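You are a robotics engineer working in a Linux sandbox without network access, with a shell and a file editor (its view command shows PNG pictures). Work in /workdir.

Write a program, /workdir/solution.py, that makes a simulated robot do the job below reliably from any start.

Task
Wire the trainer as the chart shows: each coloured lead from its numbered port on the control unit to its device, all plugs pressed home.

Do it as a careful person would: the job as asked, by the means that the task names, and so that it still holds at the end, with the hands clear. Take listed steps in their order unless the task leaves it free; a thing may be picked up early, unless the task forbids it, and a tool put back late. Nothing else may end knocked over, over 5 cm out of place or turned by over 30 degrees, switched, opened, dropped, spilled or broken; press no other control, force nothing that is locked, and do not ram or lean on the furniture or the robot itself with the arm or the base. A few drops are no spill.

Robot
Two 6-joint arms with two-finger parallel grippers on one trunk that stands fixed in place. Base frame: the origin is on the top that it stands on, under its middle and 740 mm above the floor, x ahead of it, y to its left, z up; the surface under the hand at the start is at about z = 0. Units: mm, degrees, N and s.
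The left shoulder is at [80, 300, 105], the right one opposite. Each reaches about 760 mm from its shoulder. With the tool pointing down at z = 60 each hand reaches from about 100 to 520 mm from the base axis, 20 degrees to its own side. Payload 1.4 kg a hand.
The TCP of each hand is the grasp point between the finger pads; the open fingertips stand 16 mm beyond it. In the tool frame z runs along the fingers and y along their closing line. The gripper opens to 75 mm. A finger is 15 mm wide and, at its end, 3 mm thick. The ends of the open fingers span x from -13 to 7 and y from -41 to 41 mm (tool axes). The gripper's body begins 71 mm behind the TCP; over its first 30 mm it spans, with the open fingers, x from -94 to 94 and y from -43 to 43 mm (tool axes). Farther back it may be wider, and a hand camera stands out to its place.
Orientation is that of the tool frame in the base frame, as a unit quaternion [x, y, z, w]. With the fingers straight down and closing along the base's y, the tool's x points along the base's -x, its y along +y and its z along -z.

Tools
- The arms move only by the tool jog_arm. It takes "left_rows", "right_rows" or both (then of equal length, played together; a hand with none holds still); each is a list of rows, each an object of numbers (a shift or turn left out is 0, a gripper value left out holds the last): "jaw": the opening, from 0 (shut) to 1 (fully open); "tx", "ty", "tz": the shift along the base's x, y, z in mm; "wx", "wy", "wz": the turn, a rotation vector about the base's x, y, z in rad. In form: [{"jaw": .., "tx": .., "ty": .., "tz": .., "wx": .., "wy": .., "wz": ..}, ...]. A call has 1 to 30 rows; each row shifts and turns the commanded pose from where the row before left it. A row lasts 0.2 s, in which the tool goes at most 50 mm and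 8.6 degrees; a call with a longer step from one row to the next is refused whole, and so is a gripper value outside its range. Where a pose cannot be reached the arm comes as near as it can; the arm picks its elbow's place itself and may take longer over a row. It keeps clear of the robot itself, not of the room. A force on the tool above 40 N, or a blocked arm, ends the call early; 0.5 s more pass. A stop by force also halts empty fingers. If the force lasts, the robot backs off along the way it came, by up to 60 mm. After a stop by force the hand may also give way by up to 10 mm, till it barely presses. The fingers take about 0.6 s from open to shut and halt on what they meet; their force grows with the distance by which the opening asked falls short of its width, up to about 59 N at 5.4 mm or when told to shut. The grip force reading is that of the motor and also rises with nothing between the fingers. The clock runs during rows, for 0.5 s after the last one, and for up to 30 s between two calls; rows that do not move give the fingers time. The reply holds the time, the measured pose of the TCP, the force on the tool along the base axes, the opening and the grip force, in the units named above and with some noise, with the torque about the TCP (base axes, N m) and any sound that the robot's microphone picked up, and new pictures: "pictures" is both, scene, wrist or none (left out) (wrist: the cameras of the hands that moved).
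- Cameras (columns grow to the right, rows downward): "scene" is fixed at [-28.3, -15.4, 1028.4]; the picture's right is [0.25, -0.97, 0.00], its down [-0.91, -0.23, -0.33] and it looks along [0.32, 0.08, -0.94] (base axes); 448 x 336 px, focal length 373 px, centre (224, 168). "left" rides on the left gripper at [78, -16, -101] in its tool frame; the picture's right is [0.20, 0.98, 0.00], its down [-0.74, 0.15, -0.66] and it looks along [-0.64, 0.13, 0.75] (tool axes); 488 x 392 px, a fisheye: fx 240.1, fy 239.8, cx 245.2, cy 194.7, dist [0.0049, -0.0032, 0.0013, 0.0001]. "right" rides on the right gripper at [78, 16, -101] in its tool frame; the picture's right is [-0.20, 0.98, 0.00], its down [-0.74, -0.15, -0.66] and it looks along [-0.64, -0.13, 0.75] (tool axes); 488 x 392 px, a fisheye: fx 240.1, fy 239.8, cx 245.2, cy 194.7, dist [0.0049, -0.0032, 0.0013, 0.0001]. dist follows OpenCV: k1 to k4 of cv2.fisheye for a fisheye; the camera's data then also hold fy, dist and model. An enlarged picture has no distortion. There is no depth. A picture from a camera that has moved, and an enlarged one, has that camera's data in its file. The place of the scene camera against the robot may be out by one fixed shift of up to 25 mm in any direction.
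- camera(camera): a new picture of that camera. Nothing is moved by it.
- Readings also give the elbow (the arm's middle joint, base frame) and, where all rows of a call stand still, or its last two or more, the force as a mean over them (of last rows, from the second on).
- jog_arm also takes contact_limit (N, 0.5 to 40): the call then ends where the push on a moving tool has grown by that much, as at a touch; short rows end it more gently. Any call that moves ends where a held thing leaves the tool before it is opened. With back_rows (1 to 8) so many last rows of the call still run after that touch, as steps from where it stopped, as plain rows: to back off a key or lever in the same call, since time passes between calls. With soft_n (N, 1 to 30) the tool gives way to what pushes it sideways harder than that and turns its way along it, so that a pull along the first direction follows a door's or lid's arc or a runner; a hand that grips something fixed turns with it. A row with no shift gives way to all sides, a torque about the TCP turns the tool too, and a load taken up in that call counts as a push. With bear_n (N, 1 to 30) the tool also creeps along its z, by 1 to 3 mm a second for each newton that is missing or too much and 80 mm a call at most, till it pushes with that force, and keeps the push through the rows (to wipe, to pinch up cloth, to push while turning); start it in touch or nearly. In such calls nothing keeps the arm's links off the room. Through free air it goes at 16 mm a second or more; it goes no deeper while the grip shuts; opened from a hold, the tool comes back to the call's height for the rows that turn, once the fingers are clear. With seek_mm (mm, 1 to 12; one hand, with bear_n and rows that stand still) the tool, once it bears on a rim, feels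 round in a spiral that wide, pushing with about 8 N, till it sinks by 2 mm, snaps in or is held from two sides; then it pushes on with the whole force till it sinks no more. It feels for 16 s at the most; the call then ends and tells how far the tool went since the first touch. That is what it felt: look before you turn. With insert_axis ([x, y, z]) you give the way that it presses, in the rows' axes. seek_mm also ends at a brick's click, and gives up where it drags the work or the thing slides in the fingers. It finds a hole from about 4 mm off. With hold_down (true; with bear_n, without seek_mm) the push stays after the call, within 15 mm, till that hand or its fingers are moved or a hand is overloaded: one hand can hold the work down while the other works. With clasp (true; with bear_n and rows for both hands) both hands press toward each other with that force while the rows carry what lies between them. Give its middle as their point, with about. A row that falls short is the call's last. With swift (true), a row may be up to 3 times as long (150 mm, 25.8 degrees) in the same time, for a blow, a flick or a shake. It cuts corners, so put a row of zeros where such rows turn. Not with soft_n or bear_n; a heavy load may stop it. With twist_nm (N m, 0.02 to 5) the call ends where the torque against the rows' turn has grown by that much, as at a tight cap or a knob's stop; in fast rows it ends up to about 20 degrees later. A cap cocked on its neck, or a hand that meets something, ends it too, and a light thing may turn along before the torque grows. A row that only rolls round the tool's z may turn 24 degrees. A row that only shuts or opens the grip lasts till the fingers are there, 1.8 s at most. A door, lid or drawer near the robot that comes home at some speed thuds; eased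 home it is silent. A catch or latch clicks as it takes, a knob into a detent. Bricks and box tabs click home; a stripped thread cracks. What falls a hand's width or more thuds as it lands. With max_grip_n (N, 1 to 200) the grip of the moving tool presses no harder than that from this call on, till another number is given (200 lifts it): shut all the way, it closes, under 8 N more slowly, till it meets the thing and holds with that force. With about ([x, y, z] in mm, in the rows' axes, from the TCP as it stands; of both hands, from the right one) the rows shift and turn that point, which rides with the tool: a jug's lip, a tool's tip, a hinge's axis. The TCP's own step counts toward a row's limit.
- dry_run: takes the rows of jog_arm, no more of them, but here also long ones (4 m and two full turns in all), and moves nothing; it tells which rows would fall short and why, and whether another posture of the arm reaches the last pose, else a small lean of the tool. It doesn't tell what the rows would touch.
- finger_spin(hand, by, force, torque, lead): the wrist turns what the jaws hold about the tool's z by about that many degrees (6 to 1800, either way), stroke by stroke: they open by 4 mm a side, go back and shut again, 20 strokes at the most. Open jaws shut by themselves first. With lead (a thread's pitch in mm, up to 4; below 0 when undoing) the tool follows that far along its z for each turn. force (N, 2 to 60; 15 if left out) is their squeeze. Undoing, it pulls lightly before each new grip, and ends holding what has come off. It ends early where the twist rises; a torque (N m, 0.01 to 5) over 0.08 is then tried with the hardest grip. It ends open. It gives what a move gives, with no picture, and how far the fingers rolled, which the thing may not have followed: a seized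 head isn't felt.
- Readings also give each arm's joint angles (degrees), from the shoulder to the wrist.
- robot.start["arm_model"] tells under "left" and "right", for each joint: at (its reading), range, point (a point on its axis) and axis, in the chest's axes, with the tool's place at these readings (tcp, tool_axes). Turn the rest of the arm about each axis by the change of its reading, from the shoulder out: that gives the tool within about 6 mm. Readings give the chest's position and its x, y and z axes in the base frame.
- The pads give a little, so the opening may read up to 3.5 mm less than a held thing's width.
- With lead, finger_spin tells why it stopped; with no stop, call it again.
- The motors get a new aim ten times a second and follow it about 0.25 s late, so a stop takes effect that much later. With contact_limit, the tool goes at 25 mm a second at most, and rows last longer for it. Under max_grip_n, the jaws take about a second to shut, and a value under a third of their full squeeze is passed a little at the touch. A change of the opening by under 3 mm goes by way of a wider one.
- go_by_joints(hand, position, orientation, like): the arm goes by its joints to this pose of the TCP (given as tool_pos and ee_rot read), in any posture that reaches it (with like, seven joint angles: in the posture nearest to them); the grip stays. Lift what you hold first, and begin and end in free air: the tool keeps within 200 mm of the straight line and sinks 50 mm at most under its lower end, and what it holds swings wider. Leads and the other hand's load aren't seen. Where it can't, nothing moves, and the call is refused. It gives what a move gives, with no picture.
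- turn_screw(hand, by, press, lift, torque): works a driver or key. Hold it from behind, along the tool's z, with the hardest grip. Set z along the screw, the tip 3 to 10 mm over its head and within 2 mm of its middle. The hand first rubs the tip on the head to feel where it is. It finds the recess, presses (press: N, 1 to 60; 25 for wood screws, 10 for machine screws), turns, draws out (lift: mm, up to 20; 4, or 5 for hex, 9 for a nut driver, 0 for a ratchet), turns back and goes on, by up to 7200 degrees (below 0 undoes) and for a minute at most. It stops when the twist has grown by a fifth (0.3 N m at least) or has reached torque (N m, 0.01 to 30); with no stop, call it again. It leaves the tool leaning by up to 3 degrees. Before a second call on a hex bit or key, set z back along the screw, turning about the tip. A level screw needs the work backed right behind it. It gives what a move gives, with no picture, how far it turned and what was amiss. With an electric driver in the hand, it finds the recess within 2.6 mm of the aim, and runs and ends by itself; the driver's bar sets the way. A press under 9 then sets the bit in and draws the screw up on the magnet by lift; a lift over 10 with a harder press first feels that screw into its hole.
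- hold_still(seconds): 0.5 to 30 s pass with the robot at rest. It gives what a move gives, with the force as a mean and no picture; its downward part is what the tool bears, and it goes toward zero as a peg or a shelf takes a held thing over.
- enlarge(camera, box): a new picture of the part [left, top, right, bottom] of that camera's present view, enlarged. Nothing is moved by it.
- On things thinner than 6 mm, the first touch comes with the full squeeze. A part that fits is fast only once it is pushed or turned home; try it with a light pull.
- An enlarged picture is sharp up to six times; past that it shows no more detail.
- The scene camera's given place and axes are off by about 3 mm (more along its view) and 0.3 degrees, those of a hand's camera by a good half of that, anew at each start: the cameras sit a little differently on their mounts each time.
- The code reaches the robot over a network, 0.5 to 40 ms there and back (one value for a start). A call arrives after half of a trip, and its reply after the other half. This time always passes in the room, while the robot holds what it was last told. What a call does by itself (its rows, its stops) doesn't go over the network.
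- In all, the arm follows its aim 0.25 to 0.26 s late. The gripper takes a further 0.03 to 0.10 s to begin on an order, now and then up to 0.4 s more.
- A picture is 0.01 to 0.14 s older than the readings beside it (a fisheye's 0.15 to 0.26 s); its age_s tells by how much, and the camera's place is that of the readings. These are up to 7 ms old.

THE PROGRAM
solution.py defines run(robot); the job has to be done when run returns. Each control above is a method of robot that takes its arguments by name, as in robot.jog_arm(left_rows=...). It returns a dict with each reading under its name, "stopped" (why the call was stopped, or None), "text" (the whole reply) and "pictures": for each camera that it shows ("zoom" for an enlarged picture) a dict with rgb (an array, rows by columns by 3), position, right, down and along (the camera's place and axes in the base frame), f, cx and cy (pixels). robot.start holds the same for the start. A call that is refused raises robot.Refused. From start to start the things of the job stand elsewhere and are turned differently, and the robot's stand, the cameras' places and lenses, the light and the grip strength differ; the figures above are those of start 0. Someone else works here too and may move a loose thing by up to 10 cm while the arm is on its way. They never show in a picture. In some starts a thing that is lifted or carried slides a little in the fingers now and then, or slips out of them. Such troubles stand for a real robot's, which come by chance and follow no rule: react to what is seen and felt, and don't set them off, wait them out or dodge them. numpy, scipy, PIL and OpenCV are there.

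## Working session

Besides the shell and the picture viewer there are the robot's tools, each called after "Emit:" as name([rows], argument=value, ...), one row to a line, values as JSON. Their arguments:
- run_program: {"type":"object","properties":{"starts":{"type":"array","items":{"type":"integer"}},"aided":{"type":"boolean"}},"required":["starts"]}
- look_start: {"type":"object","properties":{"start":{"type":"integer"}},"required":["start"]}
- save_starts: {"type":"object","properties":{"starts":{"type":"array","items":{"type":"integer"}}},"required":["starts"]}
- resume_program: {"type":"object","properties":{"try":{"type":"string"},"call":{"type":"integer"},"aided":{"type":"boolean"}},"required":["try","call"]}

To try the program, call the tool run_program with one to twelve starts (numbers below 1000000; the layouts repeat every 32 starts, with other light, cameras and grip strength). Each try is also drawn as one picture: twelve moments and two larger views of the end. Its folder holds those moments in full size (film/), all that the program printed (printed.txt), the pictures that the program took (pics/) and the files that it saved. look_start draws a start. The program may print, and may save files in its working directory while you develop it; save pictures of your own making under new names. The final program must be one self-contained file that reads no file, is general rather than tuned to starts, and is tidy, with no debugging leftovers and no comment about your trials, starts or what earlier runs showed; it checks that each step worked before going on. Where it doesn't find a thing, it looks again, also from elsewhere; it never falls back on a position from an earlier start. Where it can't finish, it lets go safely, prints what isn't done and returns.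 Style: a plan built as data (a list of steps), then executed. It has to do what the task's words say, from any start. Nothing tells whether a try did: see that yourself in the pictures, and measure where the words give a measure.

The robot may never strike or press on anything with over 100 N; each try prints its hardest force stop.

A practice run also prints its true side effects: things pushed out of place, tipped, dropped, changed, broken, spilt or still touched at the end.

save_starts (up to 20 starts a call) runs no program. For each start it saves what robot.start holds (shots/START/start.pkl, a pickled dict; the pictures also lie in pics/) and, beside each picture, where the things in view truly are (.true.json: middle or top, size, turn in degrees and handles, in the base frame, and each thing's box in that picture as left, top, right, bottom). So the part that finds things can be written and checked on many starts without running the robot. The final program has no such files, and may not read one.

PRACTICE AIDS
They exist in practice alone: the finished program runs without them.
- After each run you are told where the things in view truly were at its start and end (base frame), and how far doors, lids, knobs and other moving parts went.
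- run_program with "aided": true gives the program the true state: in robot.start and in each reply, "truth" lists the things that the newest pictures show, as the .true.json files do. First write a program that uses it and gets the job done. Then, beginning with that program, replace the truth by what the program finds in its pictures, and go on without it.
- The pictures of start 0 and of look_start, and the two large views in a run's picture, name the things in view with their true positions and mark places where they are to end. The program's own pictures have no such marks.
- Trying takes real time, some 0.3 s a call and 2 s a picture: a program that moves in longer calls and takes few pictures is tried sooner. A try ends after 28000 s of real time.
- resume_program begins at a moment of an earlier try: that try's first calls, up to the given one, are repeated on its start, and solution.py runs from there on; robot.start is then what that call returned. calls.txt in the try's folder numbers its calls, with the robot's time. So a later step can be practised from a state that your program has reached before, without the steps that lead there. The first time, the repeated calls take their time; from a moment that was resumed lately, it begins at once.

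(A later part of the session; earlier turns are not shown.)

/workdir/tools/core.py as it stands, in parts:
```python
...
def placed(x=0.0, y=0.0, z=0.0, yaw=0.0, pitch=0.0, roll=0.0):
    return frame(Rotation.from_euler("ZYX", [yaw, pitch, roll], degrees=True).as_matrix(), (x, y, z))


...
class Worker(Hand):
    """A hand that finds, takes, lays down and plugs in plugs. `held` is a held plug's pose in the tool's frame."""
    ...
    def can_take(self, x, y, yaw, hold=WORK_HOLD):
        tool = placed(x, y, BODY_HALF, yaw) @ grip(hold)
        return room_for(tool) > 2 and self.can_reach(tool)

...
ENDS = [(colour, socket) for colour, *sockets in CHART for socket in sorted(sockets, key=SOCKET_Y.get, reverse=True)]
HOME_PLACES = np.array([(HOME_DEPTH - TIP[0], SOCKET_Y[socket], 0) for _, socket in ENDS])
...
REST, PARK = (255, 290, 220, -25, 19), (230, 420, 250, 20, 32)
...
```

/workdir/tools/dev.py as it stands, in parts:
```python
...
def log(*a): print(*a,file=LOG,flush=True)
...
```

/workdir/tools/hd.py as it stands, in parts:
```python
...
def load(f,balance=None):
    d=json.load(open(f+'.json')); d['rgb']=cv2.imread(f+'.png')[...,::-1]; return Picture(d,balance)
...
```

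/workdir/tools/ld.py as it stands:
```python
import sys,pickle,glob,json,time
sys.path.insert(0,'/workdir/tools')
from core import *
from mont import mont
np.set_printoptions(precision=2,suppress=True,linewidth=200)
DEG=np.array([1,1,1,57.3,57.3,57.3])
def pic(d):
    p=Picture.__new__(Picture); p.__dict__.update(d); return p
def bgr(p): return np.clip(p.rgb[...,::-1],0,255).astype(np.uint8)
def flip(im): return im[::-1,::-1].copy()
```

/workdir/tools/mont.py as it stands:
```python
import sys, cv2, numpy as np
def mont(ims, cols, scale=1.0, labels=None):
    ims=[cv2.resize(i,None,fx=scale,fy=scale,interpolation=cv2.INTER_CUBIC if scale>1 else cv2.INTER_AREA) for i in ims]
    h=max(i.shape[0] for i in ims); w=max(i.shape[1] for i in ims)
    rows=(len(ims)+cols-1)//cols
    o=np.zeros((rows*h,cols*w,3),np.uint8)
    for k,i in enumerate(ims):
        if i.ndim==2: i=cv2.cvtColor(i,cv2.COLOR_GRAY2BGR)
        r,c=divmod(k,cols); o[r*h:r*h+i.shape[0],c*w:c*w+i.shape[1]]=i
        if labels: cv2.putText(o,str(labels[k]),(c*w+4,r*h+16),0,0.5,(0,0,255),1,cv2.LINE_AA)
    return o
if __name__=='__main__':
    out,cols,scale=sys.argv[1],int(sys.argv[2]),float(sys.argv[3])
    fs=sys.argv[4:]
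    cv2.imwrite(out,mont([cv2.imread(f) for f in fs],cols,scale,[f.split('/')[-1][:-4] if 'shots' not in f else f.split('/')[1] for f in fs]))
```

View /workdir/view/a.png

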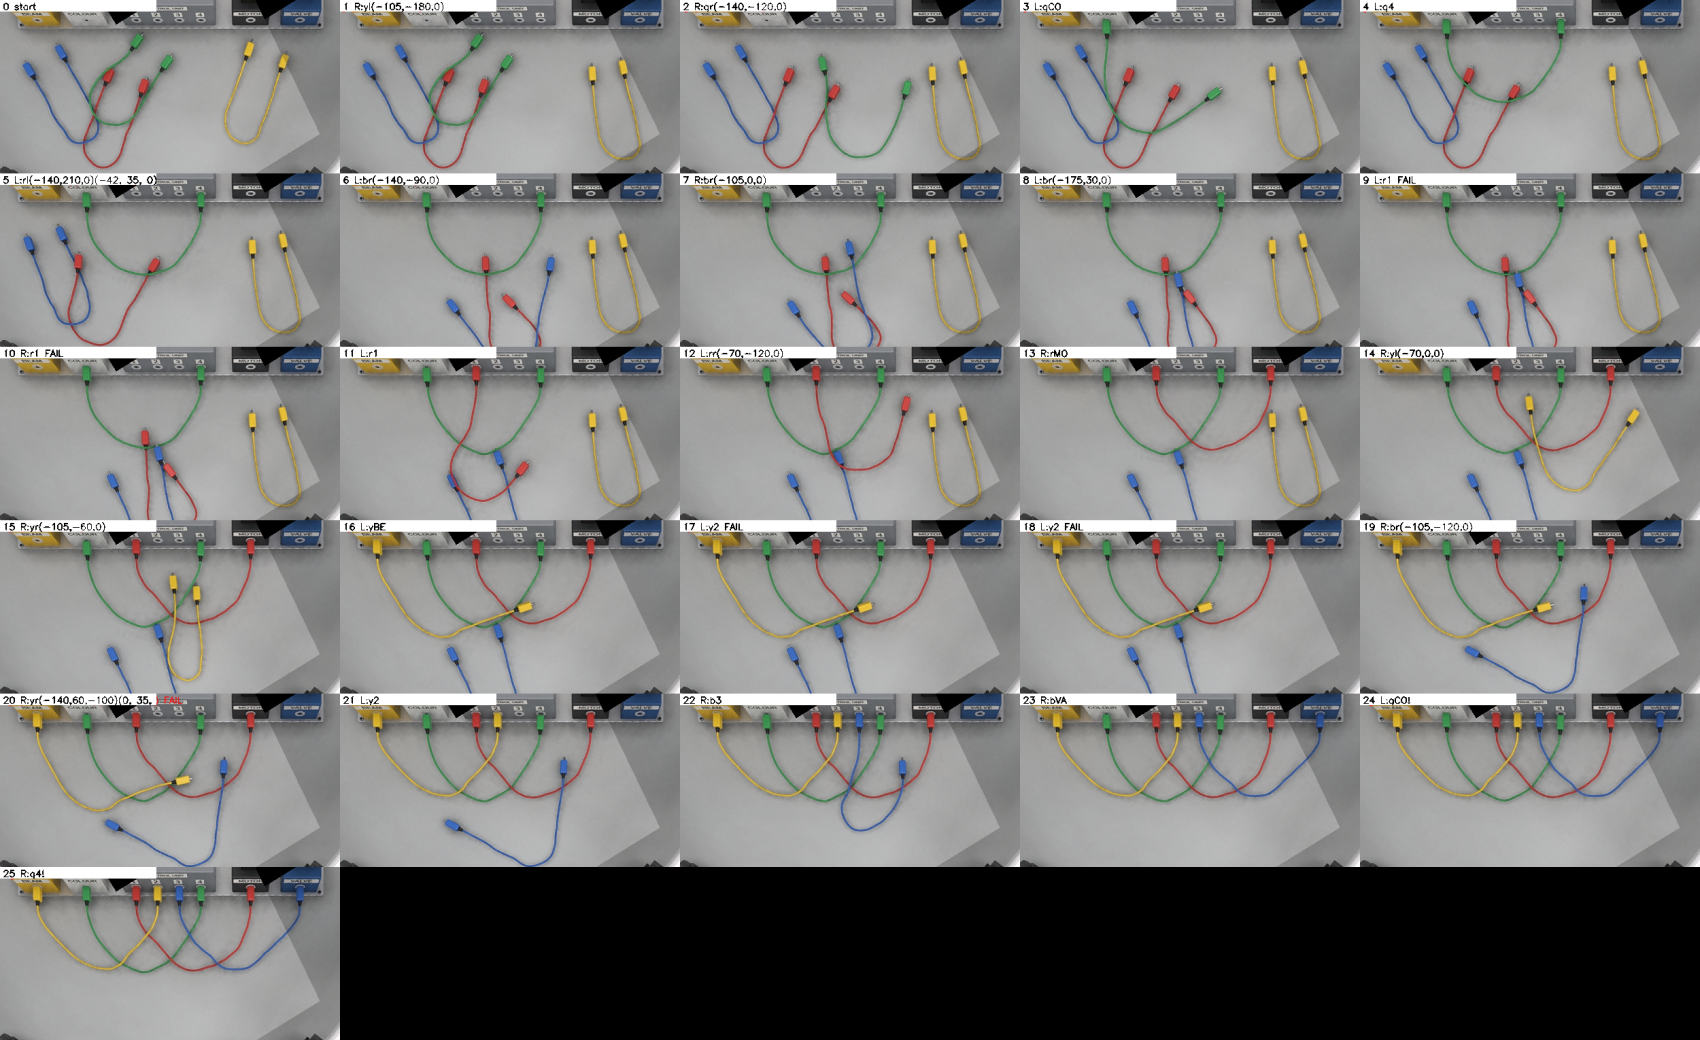

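View /workdir/view/b.png

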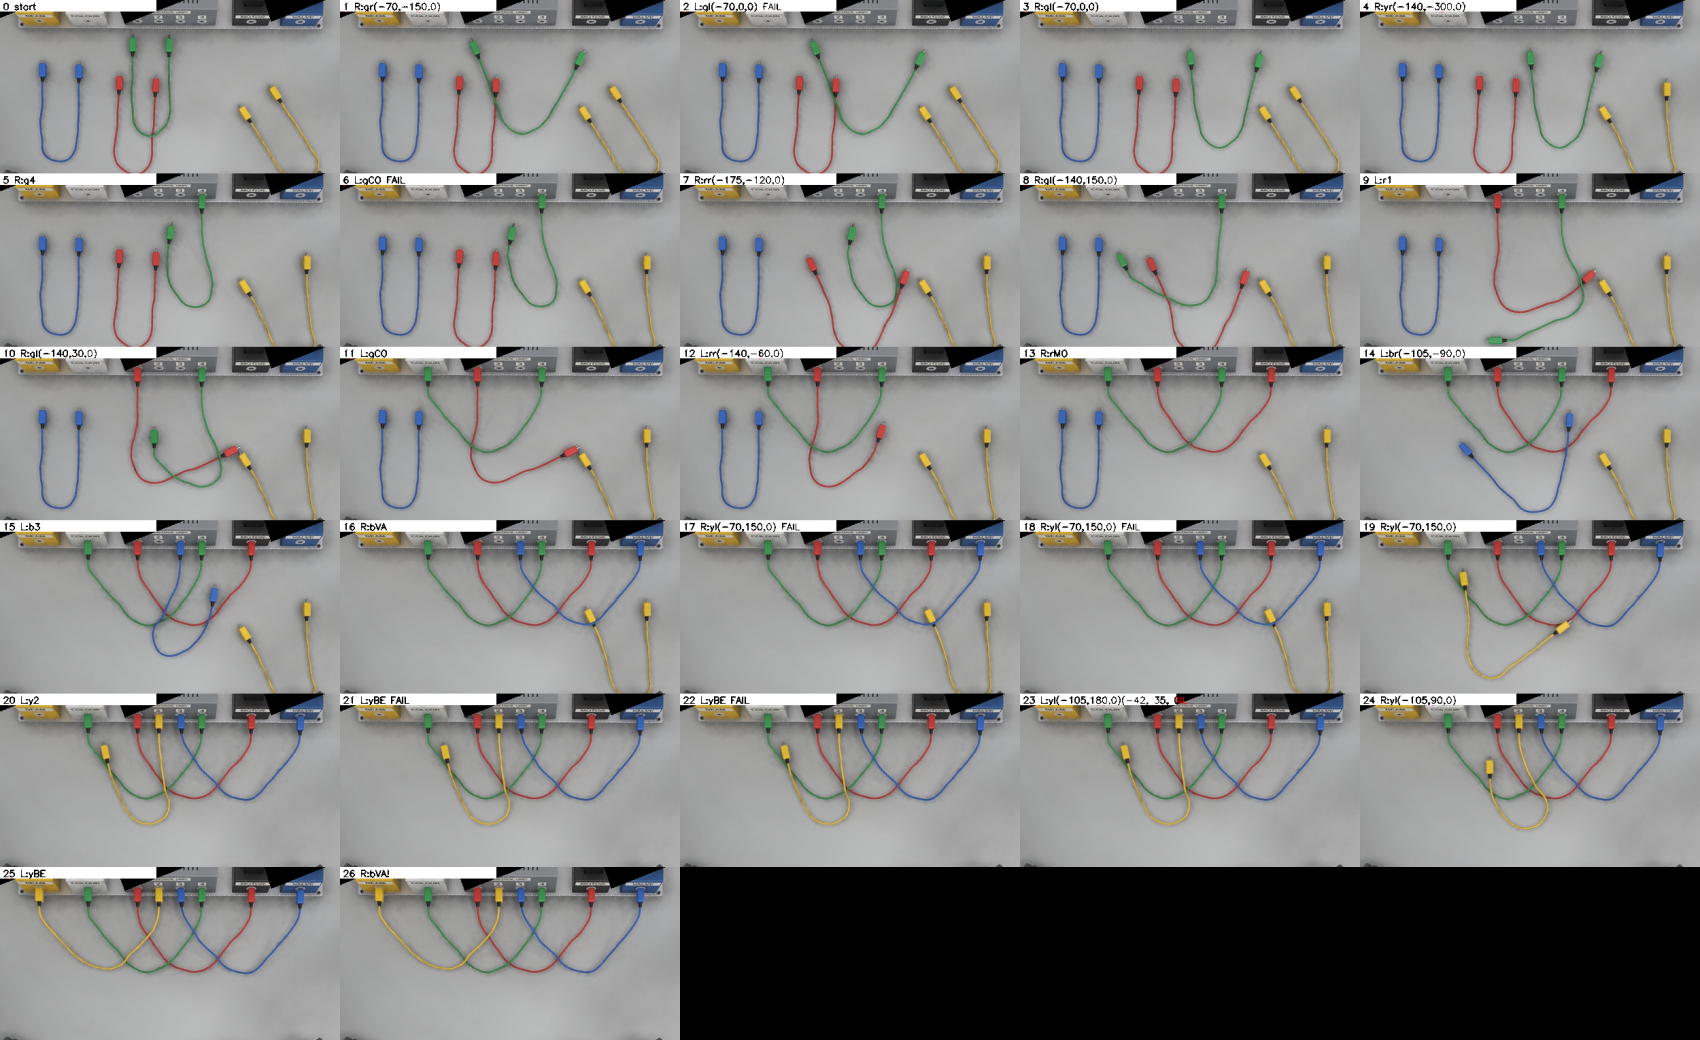

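View /workdir/view/c.png

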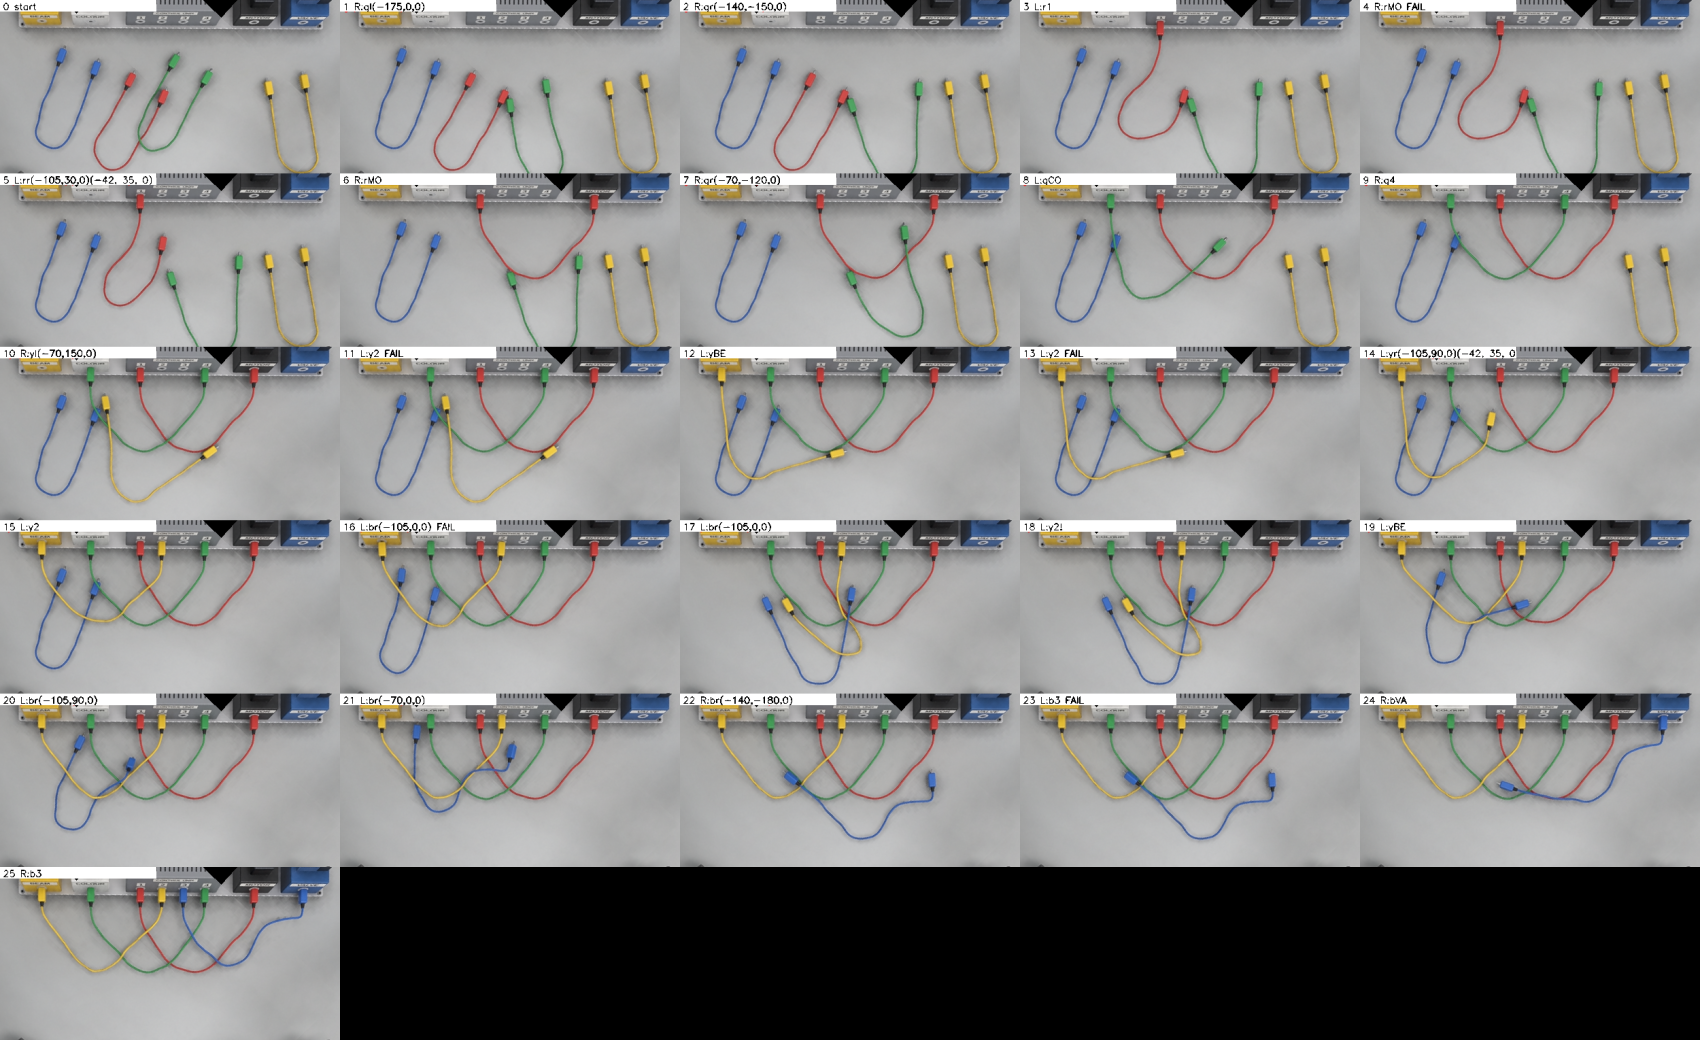

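View /workdir/view/d.png

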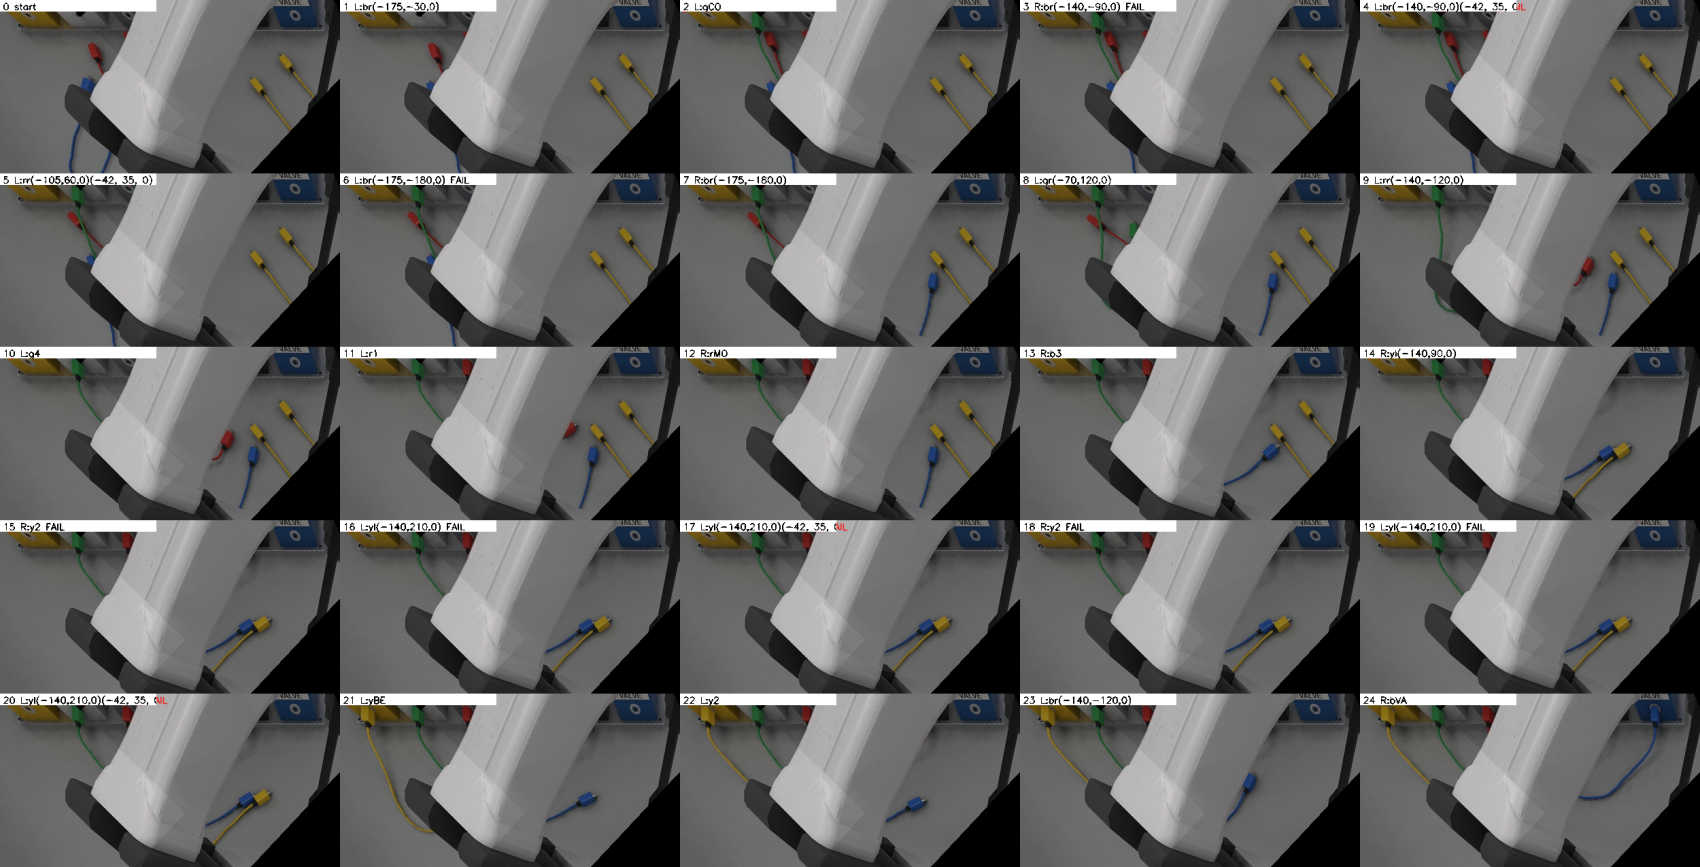

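```bash
cd /workdir
cd tools && cat > t_mate.py <<'E'
from ld import *
import re
rows=[];lays=[]
for f in sorted(glob.glob('/workdir/runs/03[4-9]*/log.txt')+glob.glob('/workdir/runs/04*/log.txt')):
    if f.split('/')[-2]<sys.argv[1]: continue
    prev=None;step=None
    for l in open(f):
        if l.startswith('STEP'): step=l.split()[2]; ok=True
        if 'TROUBLE' in l: ok=False
        if l.startswith('  survey'):
            P={m[0]:np.array([float(v) for v in m[1:]]) for m in re.findall(r'(\w\w)\((-?[\d.]+),(-?[\d.]+),-?[\d.]+\|(-?\d+)',l)}
            if prev is not None and step and ok and '!' not in step:
                c=step[2]; m=re.match(r'.:.([lr])\((-?\d+),(-?\d+)',step)
                if m: side=m[1]; T=np.array([float(m[2]),float(m[3])])
                else:
                    e=[e for e,(co,so) in enumerate(ENDS) if co[0]==c and so[:2]==step[3:5]][0]; side='lr'[e%2]; T=HOME_PLACES[e,:2]
                o=c+'rl'['lr'.index(side)]; sg=1 if side=='l' else -1
                if o in prev and o in P: rows.append((m is None,np.linalg.norm(T-prev[o][:2]),np.linalg.norm(P[o][:2]-prev[o][:2]),-sg*P[o][2],-sg*prev[o][2],P[o][0]-prev[o][0]))
                if m and c+side in P and step.count('(')==1: lays.append(P[c+side]-(*T,0))
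            prev=P
rows=np.array(rows)
for home in (0,1):
    for a,b in itertools.pairwise([0,100,140,180,210,240,270,300,330,380,600]):
        r=rows[(rows[:,0]==home)&(rows[:,1]>=a)&(rows[:,1]<b)]
        if len(r): print('home' if home else 'lay ',a,b,len(r),'drag',np.percentile(r[:,2],[50,85]).round(),'yaw',np.percentile(r[:,3],[15,50,85]).round(),'was',np.median(r[:,4]),'dx',np.median(r[:,5]).round())
print(np.percentile(lays,[10,50,90],axis=0))
E
python3 t_mate.py 034; cat > t_reach.py <<'E'
from ld import *
for s,x0 in ((2,444),(2,494)):
    class R: start=pickle.load(open(f'/workdir/shots/{s}/start.pkl','rb'))
    H=[Worker(R,k,{}) for k in ('left','right')]
    for h in H: h.trainer=placed(x0,0); h.errors=np.zeros(18)
    t=time.time()
    for x in range(-50,-290,-20): print(f'{x:5}',''.join('.LRB'[H[0].can_take(x,y,0)+2*H[1].can_take(x,y,0)] for y in range(500,-501,-20)))
    print(time.time()-t)
for s in list(range(32))+list(range(1000,1020)):
    try: p=json.load(open(f'/workdir/shots/{s}/pics/000_scene.json'))
    except: continue
    if abs(p['position'][1])>120 or p['position'][2]<850: print(s,p['position'],p['along'],p['f'])
E
python3 t_reach.py
```

```text
lay  0 100 31 drag [15. 32.] yaw [-14.   6.  41.] was 10.0 dx -10.0
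lay  100 140 28 drag [10. 37.] yaw [-9. 12. 48.] was 8.5 dx 0.0
lay  140 180 14 drag [ 3. 11.] yaw [ 2. 12. 28.] was 8.0 dx 0.0
lay  180 210 11 drag [15. 23.] yaw [16. 28. 37.] was 6.0 dx -3.0
lay  210 240 12 drag [22. 39.] yaw [17. 21. 39.] was -1.0 dx -14.0
lay  240 270 9 drag [26. 74.] yaw [31. 37. 48.] was -1.0 dx -3.0
lay  270 300 11 drag [14. 39.] yaw [41. 49. 58.] was 37.0 dx 0.0
lay  300 330 14 drag [ 91. 115.] yaw [34. 44. 58.] was 5.0 dx -31.0
lay  330 380 17 drag [124. 159.] yaw [42. 47. 65.] was 16.0 dx -58.0
lay  380 600 9 drag [175. 226.] yaw [40. 53. 59.] was 9.0 dx -55.0
home 0 100 3 drag [ 0. 19.] yaw [-8. -5.  2.] was 5.0 dx 0.0
home 100 140 19 drag [10. 23.] yaw [-2.  4. 11.] was 5.0 dx -2.0
home 140 180 10 drag [10. 17.] yaw [17. 26. 39.] was 8.5 dx 4.0
home 180 210 6 drag [10. 53.] yaw [ 4. 34. 37.] was 14.0 dx 1.0
home 210 240 5 drag [11. 24.] yaw [37. 46. 52.] was 11.0 dx 4.0
home 240 270 9 drag [18. 27.] yaw [38. 44. 51.] was 15.0 dx -2.0
home 270 300 6 drag [16. 60.] yaw [37. 49. 61.] was -1.0 dx 0.0
home 300 330 6 drag [69. 85.] yaw [37. 48. 53.] was 0.0 dx -26.0
home 330 380 4 drag [48. 80.] yaw [63. 66. 72.] was -3.5 dx -22.0
home 380 600 10 drag [155. 223.] yaw [57. 74. 85.] was 50.5 dx -34.0
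[[ -2.52  -3.22 -18.6 ]
 [  0.7    0.1    1.  ]
 [  5.36   4.16  18.2 ]]
  -50 LLLLLLLLLLLLLLLLLLBBBBBBBBBBBBBBBRRRRRRRRRRRRRRRRRR
  -70 LLLLLLLLLLLLLLLLLLBBBBBBBBBBBBBBBRRRRRRRRRRRRRRRRRR
  -90 LLLLLLLLLLLLLLLLLLBBBBBBBBBBBBBBBRRRRRRRRRRRRRRRRRR
 -110 LLLLLLLLLLLLLLLLLLBBBBBBBBBBBBBBBRRRRRRRRRRRRRRRRRR
 -130 LLLLLLLLLLLLLLLLLLBBBBBBBBBBBBBBBRRRRRRRRRRRRRRRRRR
 -150 LLLLLLL....LLLLLLLBBBBBBBBBBBBBBBRRRRRRR....RRRRRRR
 -170 LLLLLL.......LLLLLBBBBBBBBBBBBBBBRRRRR.......RRRRRR
 -190 LLLLL.........LLLLBBBBBBBBBBBBBBBRRRR.........RRRRR
 -210 LLLL...........LLLBBBBBBBBBBBBBBBRRR...........RRRR
 -230 LLLL...........LLLBBBBBBBBBBBBBBBRRR...........RRRR
 -250 LLLL...........LLLBBBBBBBBBBBBBBBRRR...........RRRR
 -270 LLLL...........LLLBBBBBBBBBBBBBBBRRR...........RRRR
7.916230916976929
  -50 LLLLLLLLLLLLLLLLLLLBBBBBBBBBBBBBRRRRRRRRRRRRRRRRRRR
  -70 LLLLLLLLLLLLLLLLLLBBBBBBBBBBBBBBBRRRRRRRRRRRRRRRRRR
  -90 LLLLLLLLLLLLLLLLLLBBBBBBBBBBBBBBBRRRRRRRRRRRRRRRRRR
 -110 LLLLLLLLLLLLLLLLLLBBBBBBBBBBBBBBBRRRRRRRRRRRRRRRRRR
 -130 LLLLLLLLLLLLLLLLLLBBBBBBBBBBBBBBBRRRRRRRRRRRRRRRRRR
 -150 LLLLLLLLLLLLLLLLLLBBBBBBBBBBBBBBBRRRRRRRRRRRRRRRRRR
 -170 LLLLLLLLLLLLLLLLLLBBBBBBBBBBBBBBBRRRRRRRRRRRRRRRRRR
 -190 LLLLLLLLLLLLLLLLLLBBBBBBBBBBBBBBBRRRRRRRRRRRRRRRRRR
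 -210 LLLLLL......LLLLLLBBBBBBBBBBBBBBBRRRRRR......RRRRRR
 -230 LLLLL.........LLLLBBBBBBBBBBBBBBBRRRR.........RRRRR
 -250 LLLLL.........LLLLBBBBBBBBBBBBBBBRRRR.........RRRRR
 -270 LLLL...........LLLBBBBBBBBBBBBBBBRRR...........RRRR
7.3692545890808105
6 [91.1, -127.5, 1012.3] [0.2227, 0.2455, -0.9435] 335.4
13 [-53.2, 125.9, 1014.9] [0.3115, -0.1839, -0.9323] 341.6
14 [42.8, 157.0, 1041.4] [0.2014, -0.1924, -0.9604] 331.8
15 [150.9, -250.9, 1069.1] [0.1579, 0.1647, -0.9736] 325.9
18 [118.1, -184.4, 1028.1] [0.1793, 0.265, -0.9474] 334.0
19 [-73.4, -12.4, 615.3] [0.579, -0.0825, -0.8111] 171.9
23 [-76.5, -2.9, 611.2] [0.5444, -0.0188, -0.8386] 226.4
24 [-47.0, -152.2, 1011.4] [0.3053, 0.1901, -0.9331] 341.0
25 [-165.9, -122.8, 1342.7] [0.324, 0.1669, -0.9312] 461.6
26 [-55.7, 260.6, 1358.2] [0.2277, -0.2664, -0.9366] 461.6
30 [65.1, 128.9, 1052.7] [0.1761, -0.1649, -0.9705] 328.7
31 [-201.5, -482.9, 691.6] [0.5669, 0.6074, -0.5566] 461.6
1000 [21.2, 196.4, 1031.8] [0.2242, -0.3298, -0.917] 365.3
1004 [72.3, -124.0, 1053.2] [0.1775, 0.1398, -0.9741] 333.8
1006 [5.4, 122.6, 1036.4] [0.2442, -0.1698, -0.9548] 335.1
1007 [170.9, -134.7, 1086.3] [0.16, 0.044, -0.9861] 361.0
1008 [-91.0, 151.5, 1374.9] [0.2706, -0.148, -0.9513] 461.6
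1012 [48.4, -188.8, 1010.0] [0.2509, 0.2639, -0.9313] 343.4
1018 [109.6, 222.4, 1034.5] [0.1435, -0.2988, -0.9435] 355.6
```

```bash
cd /workdir && wc -l src/*.py
```

```text
  152 src/a_base.py
  124 src/b_face.py
  124 src/c_arm.py
  144 src/d_plug.py
  146 src/e_hand.py
  323 src/f_work.py
  287 src/g_plan.py
  103 src/g_view.py
  194 src/h_run.py
 1597 total
```

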